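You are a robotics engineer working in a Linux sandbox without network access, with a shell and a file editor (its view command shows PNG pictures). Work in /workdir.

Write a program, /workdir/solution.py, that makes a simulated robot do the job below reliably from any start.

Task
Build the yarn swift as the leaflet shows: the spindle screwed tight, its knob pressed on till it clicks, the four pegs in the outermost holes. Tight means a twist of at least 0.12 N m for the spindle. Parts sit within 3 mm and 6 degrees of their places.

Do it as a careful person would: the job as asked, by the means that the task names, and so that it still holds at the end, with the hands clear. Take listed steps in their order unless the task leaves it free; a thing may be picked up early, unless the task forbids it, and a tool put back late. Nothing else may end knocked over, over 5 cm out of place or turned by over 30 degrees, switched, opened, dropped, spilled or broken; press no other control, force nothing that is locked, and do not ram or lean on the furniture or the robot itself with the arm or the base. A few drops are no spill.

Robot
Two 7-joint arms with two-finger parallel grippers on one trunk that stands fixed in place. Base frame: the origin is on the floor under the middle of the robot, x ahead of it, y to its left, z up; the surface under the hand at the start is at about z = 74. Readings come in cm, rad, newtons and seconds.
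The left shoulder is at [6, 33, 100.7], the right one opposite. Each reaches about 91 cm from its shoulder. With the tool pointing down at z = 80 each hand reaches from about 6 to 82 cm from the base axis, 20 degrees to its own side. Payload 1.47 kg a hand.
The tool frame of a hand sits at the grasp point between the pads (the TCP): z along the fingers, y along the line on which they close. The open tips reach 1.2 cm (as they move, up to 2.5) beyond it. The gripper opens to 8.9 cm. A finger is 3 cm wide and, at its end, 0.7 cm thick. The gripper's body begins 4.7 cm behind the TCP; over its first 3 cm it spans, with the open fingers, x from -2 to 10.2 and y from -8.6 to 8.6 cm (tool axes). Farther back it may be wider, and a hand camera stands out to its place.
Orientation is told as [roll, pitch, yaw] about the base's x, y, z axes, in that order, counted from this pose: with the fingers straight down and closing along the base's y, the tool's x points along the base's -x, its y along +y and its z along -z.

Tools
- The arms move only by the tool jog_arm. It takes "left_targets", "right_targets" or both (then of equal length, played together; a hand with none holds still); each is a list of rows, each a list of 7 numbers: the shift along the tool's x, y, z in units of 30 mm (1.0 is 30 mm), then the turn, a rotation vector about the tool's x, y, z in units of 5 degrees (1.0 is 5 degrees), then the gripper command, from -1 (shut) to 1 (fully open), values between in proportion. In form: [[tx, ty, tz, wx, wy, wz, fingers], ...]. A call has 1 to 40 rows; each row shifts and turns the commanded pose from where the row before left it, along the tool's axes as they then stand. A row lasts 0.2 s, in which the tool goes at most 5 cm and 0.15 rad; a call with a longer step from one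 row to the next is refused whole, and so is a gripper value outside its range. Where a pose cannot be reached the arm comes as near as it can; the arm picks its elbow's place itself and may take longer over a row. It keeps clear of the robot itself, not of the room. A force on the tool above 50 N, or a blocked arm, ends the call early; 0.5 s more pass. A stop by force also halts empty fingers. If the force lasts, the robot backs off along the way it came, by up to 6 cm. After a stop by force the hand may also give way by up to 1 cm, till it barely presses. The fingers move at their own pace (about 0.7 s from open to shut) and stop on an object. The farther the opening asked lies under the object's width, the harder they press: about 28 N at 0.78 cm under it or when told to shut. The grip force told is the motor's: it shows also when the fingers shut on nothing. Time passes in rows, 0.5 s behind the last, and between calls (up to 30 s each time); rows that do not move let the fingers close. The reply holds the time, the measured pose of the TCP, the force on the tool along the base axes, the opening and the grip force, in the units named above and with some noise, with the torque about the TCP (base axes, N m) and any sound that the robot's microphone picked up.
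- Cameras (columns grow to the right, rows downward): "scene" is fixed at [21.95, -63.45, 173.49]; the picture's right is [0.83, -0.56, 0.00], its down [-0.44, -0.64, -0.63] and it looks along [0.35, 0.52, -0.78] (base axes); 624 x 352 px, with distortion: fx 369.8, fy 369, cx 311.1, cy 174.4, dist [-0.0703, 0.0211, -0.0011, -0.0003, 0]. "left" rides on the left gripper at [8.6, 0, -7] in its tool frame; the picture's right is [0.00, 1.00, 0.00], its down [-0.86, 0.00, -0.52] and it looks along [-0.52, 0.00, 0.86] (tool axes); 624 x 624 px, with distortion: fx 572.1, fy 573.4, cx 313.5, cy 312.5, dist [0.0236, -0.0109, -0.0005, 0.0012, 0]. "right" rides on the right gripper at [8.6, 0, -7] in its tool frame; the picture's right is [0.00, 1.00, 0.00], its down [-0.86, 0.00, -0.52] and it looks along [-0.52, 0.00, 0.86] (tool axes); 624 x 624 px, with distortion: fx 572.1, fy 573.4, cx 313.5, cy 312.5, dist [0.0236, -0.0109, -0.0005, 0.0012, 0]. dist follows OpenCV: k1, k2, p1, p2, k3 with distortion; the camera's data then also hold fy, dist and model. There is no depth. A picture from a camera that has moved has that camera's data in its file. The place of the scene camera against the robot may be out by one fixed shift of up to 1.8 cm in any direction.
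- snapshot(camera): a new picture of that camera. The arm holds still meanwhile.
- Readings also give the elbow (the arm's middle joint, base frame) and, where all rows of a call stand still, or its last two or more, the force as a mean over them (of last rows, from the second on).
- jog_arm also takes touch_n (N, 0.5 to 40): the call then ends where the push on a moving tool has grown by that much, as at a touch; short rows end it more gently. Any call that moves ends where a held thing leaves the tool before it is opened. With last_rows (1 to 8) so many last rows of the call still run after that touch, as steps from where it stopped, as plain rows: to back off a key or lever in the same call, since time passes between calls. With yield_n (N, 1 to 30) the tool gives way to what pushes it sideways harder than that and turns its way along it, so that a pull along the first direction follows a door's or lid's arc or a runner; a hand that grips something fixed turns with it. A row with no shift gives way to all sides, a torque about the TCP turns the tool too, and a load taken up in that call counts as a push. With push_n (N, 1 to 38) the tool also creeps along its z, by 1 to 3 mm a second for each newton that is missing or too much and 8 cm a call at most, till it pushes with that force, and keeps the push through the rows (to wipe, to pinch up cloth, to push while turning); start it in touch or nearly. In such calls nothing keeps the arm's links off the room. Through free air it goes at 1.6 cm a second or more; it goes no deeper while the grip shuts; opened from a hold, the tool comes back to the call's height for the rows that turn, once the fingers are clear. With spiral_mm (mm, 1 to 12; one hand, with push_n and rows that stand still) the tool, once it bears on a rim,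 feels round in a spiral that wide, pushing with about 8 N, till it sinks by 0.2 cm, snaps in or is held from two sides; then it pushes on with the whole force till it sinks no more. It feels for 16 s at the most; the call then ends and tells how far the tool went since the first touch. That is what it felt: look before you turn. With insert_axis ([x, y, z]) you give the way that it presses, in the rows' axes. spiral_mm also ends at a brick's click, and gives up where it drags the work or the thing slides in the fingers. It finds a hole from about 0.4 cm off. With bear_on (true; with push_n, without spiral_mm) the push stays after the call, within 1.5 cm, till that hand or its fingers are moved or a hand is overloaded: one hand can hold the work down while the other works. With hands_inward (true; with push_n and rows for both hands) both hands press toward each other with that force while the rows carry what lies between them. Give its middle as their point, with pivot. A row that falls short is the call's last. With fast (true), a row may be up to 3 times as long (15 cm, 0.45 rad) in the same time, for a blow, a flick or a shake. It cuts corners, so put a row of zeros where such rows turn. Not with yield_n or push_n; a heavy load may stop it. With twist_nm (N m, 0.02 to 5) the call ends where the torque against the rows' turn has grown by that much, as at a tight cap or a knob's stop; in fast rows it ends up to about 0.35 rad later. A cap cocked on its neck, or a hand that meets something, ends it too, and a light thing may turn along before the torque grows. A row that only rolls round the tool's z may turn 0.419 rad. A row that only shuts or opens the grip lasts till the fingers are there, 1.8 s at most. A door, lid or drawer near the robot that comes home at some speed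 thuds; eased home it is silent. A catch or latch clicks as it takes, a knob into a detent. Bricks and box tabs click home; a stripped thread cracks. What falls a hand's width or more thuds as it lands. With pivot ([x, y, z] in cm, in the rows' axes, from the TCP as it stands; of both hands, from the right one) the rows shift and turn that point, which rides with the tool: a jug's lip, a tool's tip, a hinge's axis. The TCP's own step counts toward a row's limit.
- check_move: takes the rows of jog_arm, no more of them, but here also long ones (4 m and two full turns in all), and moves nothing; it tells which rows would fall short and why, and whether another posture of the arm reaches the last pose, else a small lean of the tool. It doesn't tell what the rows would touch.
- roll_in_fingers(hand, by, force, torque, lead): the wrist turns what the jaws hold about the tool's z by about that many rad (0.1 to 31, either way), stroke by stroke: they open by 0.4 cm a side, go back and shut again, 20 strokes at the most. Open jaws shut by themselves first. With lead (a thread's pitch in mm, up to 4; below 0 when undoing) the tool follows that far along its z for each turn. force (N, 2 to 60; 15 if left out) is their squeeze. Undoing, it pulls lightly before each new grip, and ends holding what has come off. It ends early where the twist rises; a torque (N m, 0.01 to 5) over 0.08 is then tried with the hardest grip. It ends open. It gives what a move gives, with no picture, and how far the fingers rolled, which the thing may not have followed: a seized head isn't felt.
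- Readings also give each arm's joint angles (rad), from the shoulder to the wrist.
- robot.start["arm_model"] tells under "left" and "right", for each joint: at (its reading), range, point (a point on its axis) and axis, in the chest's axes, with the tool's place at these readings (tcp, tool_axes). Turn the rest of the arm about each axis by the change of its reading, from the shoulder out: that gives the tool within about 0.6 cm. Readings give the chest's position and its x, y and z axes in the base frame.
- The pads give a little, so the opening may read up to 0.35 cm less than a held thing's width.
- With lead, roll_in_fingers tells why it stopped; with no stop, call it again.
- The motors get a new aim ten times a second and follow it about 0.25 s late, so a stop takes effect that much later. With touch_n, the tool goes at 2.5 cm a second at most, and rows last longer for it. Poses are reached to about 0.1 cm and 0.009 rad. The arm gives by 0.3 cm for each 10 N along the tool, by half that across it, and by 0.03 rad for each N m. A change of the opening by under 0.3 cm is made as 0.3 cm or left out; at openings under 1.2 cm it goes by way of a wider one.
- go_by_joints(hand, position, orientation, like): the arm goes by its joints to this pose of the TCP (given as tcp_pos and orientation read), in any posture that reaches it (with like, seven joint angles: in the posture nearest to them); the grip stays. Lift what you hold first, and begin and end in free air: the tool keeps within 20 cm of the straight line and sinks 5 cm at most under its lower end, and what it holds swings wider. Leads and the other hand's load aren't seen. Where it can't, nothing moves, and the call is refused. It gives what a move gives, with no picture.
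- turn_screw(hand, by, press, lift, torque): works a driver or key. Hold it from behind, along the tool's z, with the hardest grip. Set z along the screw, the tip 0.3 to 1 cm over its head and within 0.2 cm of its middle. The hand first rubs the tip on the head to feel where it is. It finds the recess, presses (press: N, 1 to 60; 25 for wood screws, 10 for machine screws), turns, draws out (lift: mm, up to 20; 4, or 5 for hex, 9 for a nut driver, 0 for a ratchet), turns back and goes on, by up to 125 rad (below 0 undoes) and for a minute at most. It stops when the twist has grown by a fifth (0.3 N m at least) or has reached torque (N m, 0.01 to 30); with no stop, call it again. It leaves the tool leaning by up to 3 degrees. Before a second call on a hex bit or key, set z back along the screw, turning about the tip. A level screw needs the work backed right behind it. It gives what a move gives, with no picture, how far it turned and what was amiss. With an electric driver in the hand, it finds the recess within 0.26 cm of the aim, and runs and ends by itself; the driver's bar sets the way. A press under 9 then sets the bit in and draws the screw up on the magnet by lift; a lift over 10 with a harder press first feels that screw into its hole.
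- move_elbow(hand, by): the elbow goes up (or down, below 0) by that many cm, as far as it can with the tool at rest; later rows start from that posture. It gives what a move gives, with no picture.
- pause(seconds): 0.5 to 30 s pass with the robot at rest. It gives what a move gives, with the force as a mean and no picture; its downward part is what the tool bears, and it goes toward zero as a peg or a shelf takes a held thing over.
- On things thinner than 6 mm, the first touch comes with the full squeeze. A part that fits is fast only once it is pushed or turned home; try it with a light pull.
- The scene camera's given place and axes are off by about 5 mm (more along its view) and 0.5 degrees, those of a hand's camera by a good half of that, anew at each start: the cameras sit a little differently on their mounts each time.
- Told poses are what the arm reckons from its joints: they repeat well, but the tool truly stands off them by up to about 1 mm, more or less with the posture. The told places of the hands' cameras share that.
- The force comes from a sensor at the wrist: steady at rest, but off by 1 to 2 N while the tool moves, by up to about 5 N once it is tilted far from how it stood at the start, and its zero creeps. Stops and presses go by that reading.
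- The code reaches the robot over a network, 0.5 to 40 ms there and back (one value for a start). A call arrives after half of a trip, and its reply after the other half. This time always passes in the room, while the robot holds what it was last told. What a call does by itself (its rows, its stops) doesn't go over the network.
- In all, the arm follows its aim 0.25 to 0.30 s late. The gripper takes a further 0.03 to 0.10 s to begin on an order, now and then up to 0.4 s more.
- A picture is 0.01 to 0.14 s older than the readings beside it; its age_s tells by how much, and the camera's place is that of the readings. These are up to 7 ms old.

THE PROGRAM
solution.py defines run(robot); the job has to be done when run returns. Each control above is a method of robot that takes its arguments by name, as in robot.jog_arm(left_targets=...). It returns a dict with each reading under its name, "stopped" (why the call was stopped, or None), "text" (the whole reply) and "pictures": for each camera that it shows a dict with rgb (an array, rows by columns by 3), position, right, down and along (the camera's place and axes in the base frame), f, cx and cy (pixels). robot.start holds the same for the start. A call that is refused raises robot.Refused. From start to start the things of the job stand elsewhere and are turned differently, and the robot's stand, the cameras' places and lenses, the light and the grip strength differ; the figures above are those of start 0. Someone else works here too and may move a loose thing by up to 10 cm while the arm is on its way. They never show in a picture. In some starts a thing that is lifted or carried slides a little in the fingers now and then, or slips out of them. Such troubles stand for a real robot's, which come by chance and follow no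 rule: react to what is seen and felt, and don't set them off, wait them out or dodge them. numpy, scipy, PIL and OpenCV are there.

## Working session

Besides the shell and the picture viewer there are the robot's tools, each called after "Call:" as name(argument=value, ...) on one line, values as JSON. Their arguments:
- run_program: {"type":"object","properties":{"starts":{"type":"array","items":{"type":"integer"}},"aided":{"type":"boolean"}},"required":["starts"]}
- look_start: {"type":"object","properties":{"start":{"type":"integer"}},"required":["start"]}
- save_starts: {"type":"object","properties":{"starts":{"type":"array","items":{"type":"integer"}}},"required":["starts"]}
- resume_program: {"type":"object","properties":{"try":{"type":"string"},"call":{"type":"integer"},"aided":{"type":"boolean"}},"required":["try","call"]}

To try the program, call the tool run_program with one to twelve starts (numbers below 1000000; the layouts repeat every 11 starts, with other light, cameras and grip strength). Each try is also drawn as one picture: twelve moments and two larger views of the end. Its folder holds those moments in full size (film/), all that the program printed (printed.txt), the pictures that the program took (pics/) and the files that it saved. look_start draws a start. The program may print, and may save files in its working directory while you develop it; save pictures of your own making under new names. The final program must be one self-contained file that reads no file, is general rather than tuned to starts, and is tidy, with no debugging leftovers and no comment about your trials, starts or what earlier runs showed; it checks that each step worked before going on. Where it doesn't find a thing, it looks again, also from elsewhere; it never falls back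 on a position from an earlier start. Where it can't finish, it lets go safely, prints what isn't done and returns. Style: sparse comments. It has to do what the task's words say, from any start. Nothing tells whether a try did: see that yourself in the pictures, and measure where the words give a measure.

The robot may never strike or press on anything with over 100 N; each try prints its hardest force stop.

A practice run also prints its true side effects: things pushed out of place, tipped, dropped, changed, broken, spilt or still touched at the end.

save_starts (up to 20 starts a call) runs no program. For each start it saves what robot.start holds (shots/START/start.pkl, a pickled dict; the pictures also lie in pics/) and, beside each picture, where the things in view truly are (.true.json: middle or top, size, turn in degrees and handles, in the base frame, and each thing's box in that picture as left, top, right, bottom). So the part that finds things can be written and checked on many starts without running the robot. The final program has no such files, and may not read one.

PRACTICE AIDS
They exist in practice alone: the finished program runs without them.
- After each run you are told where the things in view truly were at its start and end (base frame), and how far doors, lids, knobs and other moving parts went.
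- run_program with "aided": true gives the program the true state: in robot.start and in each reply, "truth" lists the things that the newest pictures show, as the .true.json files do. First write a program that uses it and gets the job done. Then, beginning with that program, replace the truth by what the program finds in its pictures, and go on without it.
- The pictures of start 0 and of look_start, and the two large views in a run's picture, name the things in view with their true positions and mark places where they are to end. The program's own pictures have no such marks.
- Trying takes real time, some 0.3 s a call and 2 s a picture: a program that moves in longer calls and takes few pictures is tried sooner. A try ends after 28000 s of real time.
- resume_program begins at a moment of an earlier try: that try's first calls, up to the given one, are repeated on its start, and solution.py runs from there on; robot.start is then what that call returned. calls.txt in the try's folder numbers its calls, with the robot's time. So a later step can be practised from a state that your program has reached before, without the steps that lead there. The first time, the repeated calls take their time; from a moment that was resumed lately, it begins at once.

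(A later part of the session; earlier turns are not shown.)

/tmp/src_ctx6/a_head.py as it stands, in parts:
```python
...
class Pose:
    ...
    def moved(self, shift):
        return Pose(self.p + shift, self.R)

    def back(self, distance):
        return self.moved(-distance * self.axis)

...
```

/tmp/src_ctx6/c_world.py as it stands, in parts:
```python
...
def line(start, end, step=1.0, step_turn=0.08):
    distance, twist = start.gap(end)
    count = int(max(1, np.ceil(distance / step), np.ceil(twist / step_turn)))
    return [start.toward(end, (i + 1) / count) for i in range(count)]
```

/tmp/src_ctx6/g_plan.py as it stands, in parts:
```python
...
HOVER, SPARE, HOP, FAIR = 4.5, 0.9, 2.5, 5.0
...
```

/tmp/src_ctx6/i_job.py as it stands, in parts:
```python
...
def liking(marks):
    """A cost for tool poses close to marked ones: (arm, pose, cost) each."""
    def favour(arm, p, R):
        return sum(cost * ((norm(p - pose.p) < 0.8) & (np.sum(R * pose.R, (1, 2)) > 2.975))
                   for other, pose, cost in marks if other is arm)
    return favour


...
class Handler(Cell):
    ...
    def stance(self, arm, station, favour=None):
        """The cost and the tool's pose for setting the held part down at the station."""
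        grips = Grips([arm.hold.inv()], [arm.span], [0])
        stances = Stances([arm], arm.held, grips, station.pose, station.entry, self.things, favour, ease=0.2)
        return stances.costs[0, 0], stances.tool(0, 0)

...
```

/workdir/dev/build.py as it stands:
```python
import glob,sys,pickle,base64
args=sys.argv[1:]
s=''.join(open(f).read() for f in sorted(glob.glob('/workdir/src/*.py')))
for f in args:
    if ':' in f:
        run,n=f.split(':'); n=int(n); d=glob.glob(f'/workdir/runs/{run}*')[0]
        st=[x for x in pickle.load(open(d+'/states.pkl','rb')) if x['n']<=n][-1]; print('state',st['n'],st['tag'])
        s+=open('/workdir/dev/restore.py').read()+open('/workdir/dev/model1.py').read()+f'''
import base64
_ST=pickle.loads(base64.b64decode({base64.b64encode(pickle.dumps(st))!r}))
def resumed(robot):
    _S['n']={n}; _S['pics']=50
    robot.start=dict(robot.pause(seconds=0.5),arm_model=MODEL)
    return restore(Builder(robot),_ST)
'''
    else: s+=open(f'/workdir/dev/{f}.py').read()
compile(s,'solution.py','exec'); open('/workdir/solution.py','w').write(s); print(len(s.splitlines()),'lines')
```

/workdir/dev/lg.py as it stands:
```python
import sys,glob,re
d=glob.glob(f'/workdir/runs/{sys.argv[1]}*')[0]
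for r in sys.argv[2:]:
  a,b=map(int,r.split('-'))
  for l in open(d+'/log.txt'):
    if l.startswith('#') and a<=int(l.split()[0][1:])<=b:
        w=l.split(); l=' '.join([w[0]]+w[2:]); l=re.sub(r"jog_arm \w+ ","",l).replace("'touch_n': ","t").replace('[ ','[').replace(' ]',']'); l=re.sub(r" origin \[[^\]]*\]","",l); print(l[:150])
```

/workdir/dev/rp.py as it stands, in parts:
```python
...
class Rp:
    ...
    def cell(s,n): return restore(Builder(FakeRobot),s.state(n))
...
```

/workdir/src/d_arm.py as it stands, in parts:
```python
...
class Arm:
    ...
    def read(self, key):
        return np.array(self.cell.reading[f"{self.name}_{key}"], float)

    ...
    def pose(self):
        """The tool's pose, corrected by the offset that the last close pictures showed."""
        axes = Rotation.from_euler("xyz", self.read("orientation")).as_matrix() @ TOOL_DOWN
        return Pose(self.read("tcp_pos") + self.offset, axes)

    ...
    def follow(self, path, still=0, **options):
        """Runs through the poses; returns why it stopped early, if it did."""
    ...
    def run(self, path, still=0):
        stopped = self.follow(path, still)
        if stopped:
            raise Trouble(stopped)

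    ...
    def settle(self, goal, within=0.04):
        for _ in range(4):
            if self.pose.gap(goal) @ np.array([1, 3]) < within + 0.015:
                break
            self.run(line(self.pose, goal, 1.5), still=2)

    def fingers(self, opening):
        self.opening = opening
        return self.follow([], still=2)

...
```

View /tmp/a.png

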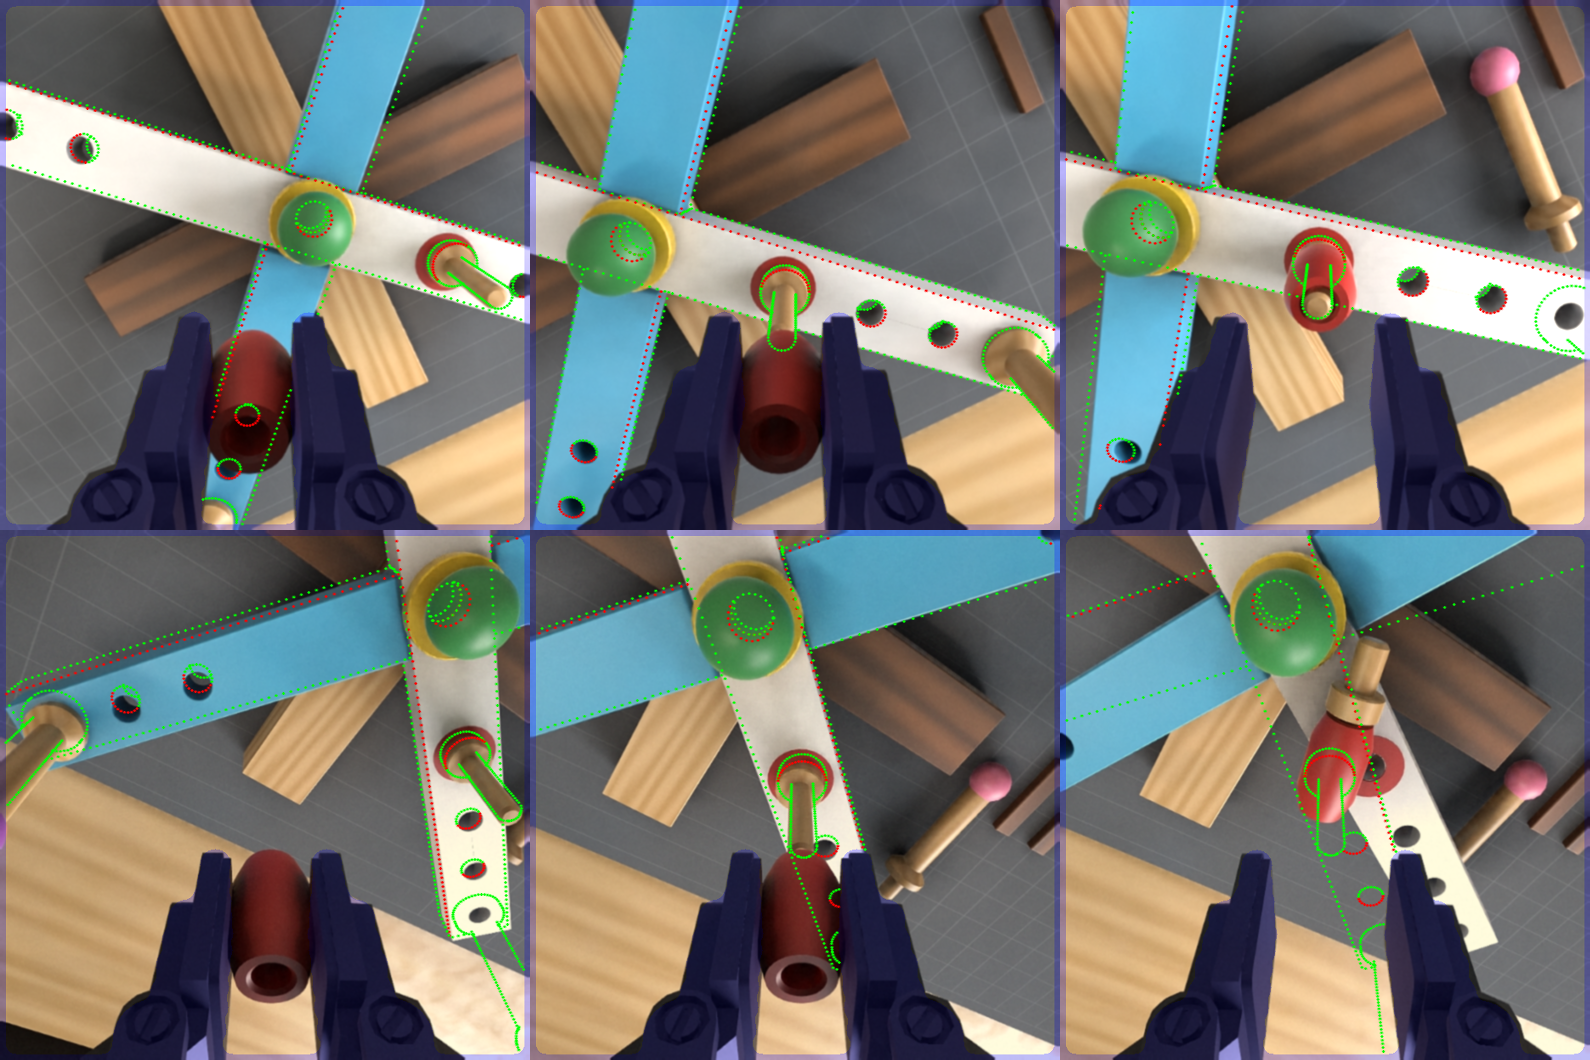

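```bash
cd /workdir; cat > dev/x1.py <<'E'
def _show(arm, tag):
    r = arm.cell.robot.snapshot(camera='scene')
    print(tag, arm.pose.p, arm.read('contact_force'), arm.read('torque'), [(t['name'][-6:], *t['centre'], t['tilt']) for t in r['truth'] if t['name'] in ('skein peg', 'crank pin', 'crank grip', 'white swift arm')], repr(arm.cell.heard))
def _run(robot):
    c = resumed(robot); arm = c.arms[0]; _S['verbose'] = 1
    st = c.places[arm.held]; seat = c.stance(arm, st, liking([(arm, arm.pose.moved(-5.1 * Z), -3)]))[1]
    print(seat.p - arm.offset)
    arm.settle(seat.moved(4.45 * Z)); _show(arm, 'top')
    for h in (3.0, 1.0, 0.4, 0.15, -0.15):
        arm.follow(line(arm.pose, seat.moved(h * Z), 0.25), still=2); _show(arm, h)
    arm.held = None; arm.fingers(3.0); _show(arm, 'open')
    arm.run(line(arm.pose, arm.pose.back(HOVER), 1.0)); _show(arm, 'back')
E
python3 dev/build.py wrap 026_start33:486 x1
```

```text
state 486 inspect
2185 lines
```

Call:
resume_program(try="026_start33", call=486, aided=true)

```text
start 33: the program ran to its end; ended at 988 s after 18 calls; force stops 0; side effects: none; picture: runs/027_start33/film.png
truly, at the start (base frame, cm): cross foot middle [64.6, 30.6, 76.1], turned 80.0 degrees; glide washer middle [62.8, -19.2, 75.8], turned -37.0 degrees; blue swift arm middle [52.5, 19.5, 75.8], turned -90.0 degrees; white swift arm middle [52.0, -23.1, 75.8], turned 72.0 degrees; hub disc middle [68.7, -31.4, 75.3], turned 74.0 degrees; skein peg middle [78.9, -3.6, 79.7], turned -43.0 degrees; skein peg middle [70.0, -25.3, 79.7], turned 75.0 degrees; skein peg middle [79.0, -29.3, 79.7], turned 5.0 degrees; skein peg middle [68.4, -40.6, 79.7], turned -117.0 degrees; crank pin middle [74.4, 36.6, 78.0],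 turned 73.0 degrees; crank grip middle [78.8, 40.9, 75.8], turned 77.0 degrees; spindle middle [71.0, 9.8, 76.2], turned -13.0 degrees; spindle knob middle [62.5, -48.7, 75.2], turned 168.0 degrees; swift foot middle [65.0, -3.0, 76.1], turned -90.0 degrees; swift work board middle [65.0, -3.0, 75.4], turned -90.0 degrees
truly, at the end (base frame, cm): cross foot middle [65.0, -3.1, 76.1], turned 2.0 degrees; glide washer middle [65.1, -3.0, 78.9], turned -81.0 degrees; blue swift arm middle [65.1, -3.1, 80.2], turned -43.0 degrees; white swift arm middle [65.1, -3.0, 80.2], turned -134.0 degrees; hub disc middle [65.0, -3.0, 81.5], turned 73.0 degrees; skein peg middle [75.8, 8.2, 84.3], turned -26.0 degrees; skein peg middle [54.4, -14.3, 84.3], turned 92.0 degrees; skein peg middle [76.4, -13.6, 84.3], turned 20.0 degrees; skein peg middle [53.7, 7.5, 84.3], turned -73.0 degrees; crank pin middle [61.0, -7.3, 82.6], turned 40.0 degrees; crank grip middle [61.0, -7.4, 83.7], turned 41.0 degrees; spindle knob middle [65.1, -3.0, 83.2], turned 122.0 degrees; swift foot middle [65.1, -3.0, 76.1], turned -88.0 degrees; swift work board middle [65.0, -3.0, 75.4], turned -90.0 degrees; swift leaflet middle [92.7, -3.0, 87.3], turned -90.0 degrees
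[60.56 -7.23 84.96]
top [60.43 -7.2  89.43] [-0.5 -0.1  0.3] [ 0.03 -0.09  0.02] [('ft arm', 65.1, -3.0, 80.2, 0), ('in peg', 75.6, 8.3, 84.3, 0), ('in peg', 54.5, -14.4, 84.3, 0), ('in peg', 76.3, -13.6, 84.3, 0), ('in peg', 53.7, 7.6, 84.3, 0), ('nk pin', 61.0, -7.5, 82.6, 0), ('k grip', 61.0, -7.5, 88.0, 0)] ''
3.0 [60.37 -7.17 87.89] [-0.3 -0.3  0.3] [ 0.05 -0.07  0.02] [('ft arm', 65.1, -3.0, 80.2, 0), ('in peg', 75.6, 8.3, 84.3, 0), ('in peg', 54.5, -14.4, 84.3, 0), ('in peg', 76.3, -13.6, 84.3, 0), ('in peg', 53.7, 7.6, 84.3, 0), ('nk pin', 61.0, -7.5, 82.6, 0), ('k grip', 60.9, -7.5, 86.5, 0)] ''
1.0 [60.41 -7.21 85.88] [-0.3 -0.3  0.3] [ 0.05 -0.07  0.02] [('ft arm', 65.1, -3.0, 80.2, 0), ('in peg', 75.6, 8.3, 84.3, 0), ('in peg', 54.5, -14.4, 84.3, 0), ('in peg', 76.3, -13.6, 84.3, 0), ('in peg', 53.7, 7.6, 84.3, 0), ('nk pin', 61.0, -7.5, 82.6, 0), ('k grip', 60.9, -7.5, 84.5, 0)] ''
0.4 [60.39 -7.25 85.37] [-0.1 -0.5  0.3] [ 0.08 -0.04  0.03] [('ft arm', 65.1, -3.0, 80.2, 0), ('in peg', 75.6, 8.3, 84.3, 0), ('in peg', 54.5, -14.4, 84.3, 0), ('in peg', 76.3, -13.6, 84.3, 0), ('in peg', 53.7, 7.6, 84.3, 0), ('nk pin', 60.9, -7.5, 82.6, 2), ('k grip', 60.9, -7.6, 83.9, 0)] ''
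0.15 [60.46 -7.16 85.14] [-0.2 -0.2  0.1] [ 0.03 -0.06  0.01] [('ft arm', 65.1, -3.0, 80.2, 0), ('in peg', 75.6, 8.3, 84.3, 0), ('in peg', 54.5, -14.4, 84.3, 0), ('in peg', 76.3, -13.6, 84.3, 0), ('in peg', 53.7, 7.6, 84.3, 0), ('nk pin', 61.0, -7.5, 82.6, 0), ('k grip', 61.0, -7.5, 83.7, 0)] ''
-0.15 [60.43 -7.24 84.92] [-0.1 -0.1  2.5] [ 0.06 -0.1   0.01] [('ft arm', 65.1, -3.1, 80.3, 3), ('in peg', 75.6, 8.0, 85.1, 3), ('in peg', 54.3, -14.4, 83.6, 3), ('in peg', 76.4, -13.7, 84.3, 1), ('in peg', 53.7, 7.5, 84.3, 1), ('nk pin', 60.9, -7.5, 82.4, 1), ('k grip', 61.0, -7.5, 83.5, 0)] ''
open [60.43 -7.24 84.82] [-0.4 -0.2  0.6] [ 0.03 -0.08  0.01] [('ft arm', 65.1, -3.0, 80.2, 0), ('in peg', 75.8, 8.2, 84.3, 0), ('in peg', 54.4, -14.3, 84.3, 0), ('in peg', 76.4, -13.6, 84.3, 0), ('in peg', 53.7, 7.5, 84.3, 0), ('nk pin', 61.0, -7.3, 82.6, 0), ('k grip', 61.0, -7.4, 83.7, 0)] ''
back [59.35 -6.68 89.1 ] [-0.3 -0.4  0.2] [ 0.06 -0.06  0.01] [('ft arm', 65.1, -3.0, 80.2, 0), ('in peg', 75.8, 8.2, 84.3, 0), ('in peg', 54.4, -14.3, 84.3, 0), ('in peg', 76.4, -13.6, 84.3, 0), ('in peg', 53.7, 7.5, 84.3, 0), ('nk pin', 61.0, -7.3, 82.6, 0), ('k grip', 61.0, -7.4, 83.7, 0)] ''
calls 504 real 1071 cpu 2
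```

```bash
cd /workdir; python3 dev/lg.py 026_start34 60-100 396-440 | grep -v "truth" | cut -c1-200; echo; python3 dev/lg.py 026_start25 566-580 | cut -c1-200; grep -n "50 N\|force" runs/026_start34/text.txt runs/026_start34/printed.txt | head
```

```text
#61 hold cross foot mid [0. 0. 0.02] rot [-0. -0.3 0.1] q0.69 |err [-0.01 0.13 -0.] tilt 0.4/0 dyaw 0.0
#63 hold cross foot mid [0.02 -0. 0.] rot [-0. -0. 0.] q0.72 |err [0.04 0.1 0.01] tilt 0.2/0 dyaw 0.6
#63 inspect left 2 offset [-0.06 0.11 -0.] foot |err [-0.02 0.1 -0.03] tilt 0.1/0 dyaw 0.1
#63 insert lean0u yaw-180 told seat [61.22 -3.03 77.52]
#65 15 {t3} row 12 : TOUCH p [61.25 -3.13 78.72] F [-0.1 0. -0.1] T [0.03, 0.03, 0.02] w 3.6
#66 9 {t3} row 3 : TOUCH p [61.24 -3.13 78.72] F [-0.2 0.2 0.2] T [0.01, 0.04, 0.02] w 3.6
#69 15 {t3} row 12 : TOUCH p [61.33 -2.96 78.63] F [-0.6 0. -1.] T [-0.01, 0.07, -0.01] w 3.6
#70 9 {t3} row 4 : TOUCH p [61.32 -2.95 78.61] F [-0.5 0.2 -0.5] T [0.0, 0.07, 0.0] w 3.6
#74 15 {t3} row 13 : TOUCH p [61.01 -2.9 78.54] F [-0.2 0. -1.5] T [0.0, 0.02, 0.01] w 3.6
#75 8 {t3} row 2 : TOUCH p [61.05 -2.92 78.53] F [-0.5 0.1 -1.7] T [-0.01, 0.05, 0.02] w 3.6
#78 15 {t3} row 6 : TOUCH p [61.29 -3.25 79.93] F [-0.3 -0.1 0.2] T [0.0, -0.01, 0.02] w 3.6
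#79 NOT IN off [0.05 -0.17 2.72]
#81 hold cross foot mid [0.01 -0.01 -0.03] rot [-0. 0.4 -0.1] q0.73 |err [0.05 0.12 0.02] tilt 0.1/0 dyaw 0.4
#83 hold cross foot mid [0. -0. -0.] rot [-0. 0.1 0.] q0.74 |err [0.13 0.15 -0.01] tilt 0.4/1 dyaw -0.0
#83 inspect left 2 offset [-0.07 0.13 0.] foot |err [-0.01 0.09 -0.03] tilt 0.1/0 dyaw 0.5
#83 insert lean0d yaw-179 told seat [61.04 -3.08 77.52]
#85 15 {t3} row 12 : TOUCH p [60.96 -3.11 78.69] F [0.6 -0.4 0.] T [-0.01, 0.04, 0.03] w 3.6
#86 9 {t3} row 3 : TOUCH p [60.98 -3.12 78.7] F [-0.1 0.2 0.5] T [-0.02, 0.02, 0.02] w 3.6
#90 15 {t3} row 12 : TOUCH p [61.25 -2.99 78.72] F [0. 0.2 -0.1] T [0.0, 0.06, 0.02] w 3.6
#91 9 {t3} row 3 : TOUCH p [61.25 -2.99 78.72] F [0.1 0.2 0.1] T [-0.03, 0.04, 0.02] w 3.6
#97 15 {t3} row 12 : TOUCH p [60.87 -3.09 78.63] F [0. -0.1 -1.6] T [0.0, 0.03, 0.01] w 3.6
#98 9 {t3} row 9 : TOUCH p [60.92 -3.01 77.56] F [0.7 -0.3 0.2] T [0.0, 0.13, 0.03] w 3.6
#98 inserted off [-0.12 0.07 0.04]
#399 inspect right 1 offset [-0.06 -0. 0.01] peg q0.82 at [75.85 -13.34 84.34] |err [-0.15 0.16 0.04] tilt 0.7/0
#399 BRING peg [68.84 -42.63 79.69] 1
#399 plan peg 0.0 right w2.0 c0.0 lean1d yaw165 -> blue arm goal
#403 inspect right 2 offset [-0.04 0. 0.] peg q0.81 at [68.71 -42.62 79.65] |err [-0.19 0.18 -0.05] tilt 0.5/0
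#403 plan peg -1.5 right w2.0 c0.0 lean1d yaw165 -> blue arm goal
#410 taken w 1.92 grip 26.4
#413 hold peg mid [-0.02 0.06 0.17] rot [-0.8 0. 0.] q0.78 |err [-0.25 -0.05 -0.21] tilt 0.8/1
#415 hold peg mid [0.01 0.02 -0.02] rot [-0.2 0.2 -0.] q0.85 |err [-0.21 0. -0.24] tilt 0.8/1
#415 inspect right 2 offset [-0.1 0.03 0.] foot |err [-0.19 0.07 -0.03] tilt 0.1/0 dyaw 0.3
#415 aim shift [0.04 -0.03 -0.]
#415 insert lean1d yaw-135 told seat [53.32 7.82 89.57]
#417 12 {t3} row 12 : TOUCH p [53.31 7.98 90.06] F [-0.2 0. 1.2] T [-0.04, -0.05, 0.01] w 1.92
#418 4 {t3} row 4 : TOUCH p [53.32 7.99 90.01] F [0.1 -0.3 1.8] T [-0.01, -0.02, 0.01] w 1.92
#418 inserted off [0. 0.17 0.44]
#422 LOSE peg [53.24 7.98 84.76]
#422 inspect right 1 offset [-0.09 0.12 0.] peg q0.39 at [53.29 8.04 85.79] |err [0.29 0.74 0.49] tilt 1.0/14 LOST ['peg']

#567 truth skein peg [47.0, 13.7, 90.2] tilt 1
#567 hold peg mid [-0.01 -0. 0.] rot [0. -0. -0.] q0.60 |err [0.03 -0.02 0.23] tilt 0.4/1
#569 truth skein peg [54.0, 18.1, 86.7] tilt 0
#569 hold peg mid [-0. 0. 0.] rot [-0.1 0.1 0.1] q0.56 |err [0.03 -0.02 0.14] tilt 0.1/0
#569 inspect right 2 offset [-0.11 0.07 0.] foot |err [-0.02 -0.02 -0.] tilt 0.3/0 dyaw 0.6
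#569 aim shift [0.09 -0.07 -0.]
#569 insert lean40d yaw105 told seat [54.76 16.43 85.28]
#574 12 {t3} row 10 : TOUCH p [54.81 16.46 86.06] F [-0.2 -0.2 0.8] T [-0.06, -0.11, -0.01] w 1.25
#574 TEXT t axes: [[1.0, 0.0, 0.0], [0.0, 1.0, 0.0], [0.0, 0.0, 1.0]] heard: pop stopped in row 10 (right hand): the force on the tool changed by as m
#575 6 {t3} p [54.82 16.42 85.25] F [-0.5 0. 0.9] T [-0.04, -0.1, -0.01] w 1.25
#575 inserted off [0.06 -0.01 -0.03]
#579 truth skein peg [54.4, 18.3, 84.3] tilt 0
#579 inspect right 1 offset [-0.13 -0.01 0.] peg q0.81 at [54.28 18.44 84.31] |err [-0.12 0.14 0.01] tilt 1.2/0
#579 BRING crank pin [67.32 47.55 78.01] 1
#579 plan crank pin 0.0 left w0.8 c0.0 lean1d yaw-165 -> white arm goal
runs/026_start34/text.txt:1:355 heard: snap stops so far: 1, the hardest at 50 N
runs/026_start34/text.txt:2:356 stops so far: 1, the hardest at 50 N
runs/026_start34/text.txt:3:357 stops so far: 1, the hardest at 50 N
runs/026_start34/text.txt:4:358 stops so far: 1, the hardest at 50 N
runs/026_start34/text.txt:5:360 stops so far: 1, the hardest at 50 N
runs/026_start34/text.txt:6:362 stops so far: 1, the hardest at 50 N
runs/026_start34/text.txt:7:363 stops so far: 1, the hardest at 50 N
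runs/026_start34/text.txt:8:364 stops so far: 1, the hardest at 50 N
runs/026_start34/text.txt:9:365 stops so far: 1, the hardest at 50 N
runs/026_start34/text.txt:10:366 stops so far: 1, the hardest at 50 N
```

```bash
cd /workdir; python3 dev/lg.py 026_start34 310-358 | cut -c1-200; awk '$1>=345 && $1<=358' runs/026_start34/q.txt | cut -d' ' -f1,2,10-15; for s in 25 33; do grep -A8 "PRESS" runs/026_start$s/log.txt >/dev/null; grep -B1 -A1 "yield_n" runs/026_start$s/log.txt | cut -c1-200; done
```

```text
#314 inspect right 3 offset [-0.07 0.03 -0.01] knob q0.75 at [80.94 -36.63 76.04] |err [-0.16 0.17 -0.06] tilt 0.0/0
#314 EXAMINED [80.94 -36.63 76.04] |err [-0.16 0.17 -0.06] tilt 0.0/0
#314 plan knob 1.2 right w2.7 c0.5 lean15u yaw-180 -> spindle goal
#318 inspect right 2 offset [-0.08 0.05 0.01] knob q0.85 at [80.93 -36.63 76.03] |err [-0.17 0.17 -0.07] tilt 0.0/0
#318 plan knob -0.3 right w2.7 c0.5 lean15u yaw-180 -> spindle goal
#321 taken w 2.64 grip 26.4
#323 truth spindle knob [68.3, -10.0, 87.1] tilt 0
#323 hold knob mid [-0. 0. -0.] rot [-0. -0. -0.] q0.59 |err [-0.16 0.03 -0.03] tilt 0.1/0
#325 truth spindle knob [64.6, -3.0, 85.2] tilt 0
#325 hold knob mid [0. -0. 0.] rot [-0. 0.1 0.] q0.63 |err [-0.1 0.09 -0.05] tilt 0.1/0
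#325 inspect right 2 offset [-0.05 0.07 0.] foot |err [-0.27 0.1 -0.03] tilt 0.1/0 dyaw 0.4
#325 insert lean15u yaw-150 told seat [64.8 -2.73 85.12]
#330 9 {t3} row 7 : TOUCH p [64.86 -2.81 85.82] F [0.6 -0.4 0.7] T [0.02, -0.01, 0.03] w 2.64
#336 9 {t3} row 6 : TOUCH p [64.95 -2.68 85.93] F [-0.1 -0.5 0.5] T [0.01, 0.01, 0.02] w 2.64
#340 9 {t3} row 6 : TOUCH p [64.63 -2.64 86.04] F [0.3 -0.3 0.4] T [0.01, 0.0, 0.03] w 2.64
#346 9 {t3} row 9 : TOUCH p [64.86 -2.91 85.37] F [0.9 0.8 -0.5] T [0.01, -0.04, 0.01] w 2.64
#346 inserted off [0.06 -0.18 0.25]
#350 truth spindle knob [64.8, -2.9, 83.3] tilt 0
#350 inspect right 1 offset [-0.11 -0.07 0.] knob q0.79 at [64.55 -2.92 83.22] |err [-0.25 -0.02 -0.08] tilt 0.2/0
#352 inspect right 1 offset [-0.09 -0.06 0.] knob q0.81 at [64.54 -2.92 83.21] |err [-0.26 -0.02 -0.09] tilt 0.2/0
#354 7 {t3} row 7 : TOUCH p [64.63 -2.87 86.83] F [0.5 -0.1 0.8] T [0.0, 0.04, 0.01] w 0.0
#355 10 {'push_n': 16, 'yield_n': 2} row 5 : the force on the tool passed its limit at p [64.79 -2.83 86.72] F [0.6 -0.4 2.2] T [-0.01, 0.01, 0.01] w 
#355 TEXT [[1.0, 0.0, -0.0001], [0.0, 1.0, 0.0], [0.0001, 0.0, 1.0]] heard: snap stops so far: 1, the hardest at 50 N stopped in row 5 (right hand): t
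#357 BRING peg [70.46 -21. 79.69] 1
#357 plan peg 1.1 right w1.3 c0.0 lean30u yaw150 -> white arm goal
345 right 64.8 -2.83 86.38 0.005 0.263 -2.618
346 right 64.86 -2.91 85.37 -0.001 0.262 -2.622
347 right 64.78 -2.93 85.49 -0.001 0.262 -2.622
348 right 63.78 -3.55 89.78 0.002 0.256 -2.62
349 right 63.8 -3.54 89.77 0.002 0.256 -2.62
351 right 64.59 -2.83 89.78 0.004 0.003 -2.62
353 right 64.54 -2.84 87.96 -0.003 -0.001 -2.62
354 right 64.63 -2.87 86.83 -0.004 0.0 -2.614
355 right 64.79 -2.83 86.72 0.007 0.01 -2.615
356 right 64.78 -2.8 91.12 0.006 0.012 -2.615
357 right 64.55 -2.86 91.31 0.002 0.001 -2.615
358 right 70.29 -11.63 88.57 -0.002 0.515 2.614
#493 1587s      jog_arm left 6 {'touch_n': 3} row 6 : TOUCH p [64.98  6.98 86.88] F [ 0.2 -0.8  0.9] T [0.14, 0.01, 0.0] w 0.0 
#494 1598s      jog_arm left 10 {'push_n': 16, 'yield_n': 2}  p [65.01  6.96 86.71] F [-2.4  0.3 15.7] T [0.14, 0.09, 0.01] w 0.0 
#494 1598s     TEXT  [[1.0, 0.0, 0.0004], [0.0, 1.0, 0.0], [-0.0004, 0.0, 1.0]] heard: snap
#366 1206s      jog_arm right 6 {'touch_n': 3} row 6 : TOUCH p [64.98 -3.09 86.92] F [ 0.  -0.1  0.6] T [0.03, 0.01, 0.0] w 0.0 
#367 1216s      jog_arm right 10 {'push_n': 16, 'yield_n': 2}  p [65.05 -3.02 86.75] F [-1.7 -0.7 15.3] T [-0.01, 0.07, -0.01] w 0.0 
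#367 1216s     TEXT  [[1.0, 0.0, 0.0004], [0.0, 1.0, 0.0], [-0.0004, 0.0, 1.0]] heard: snap
```

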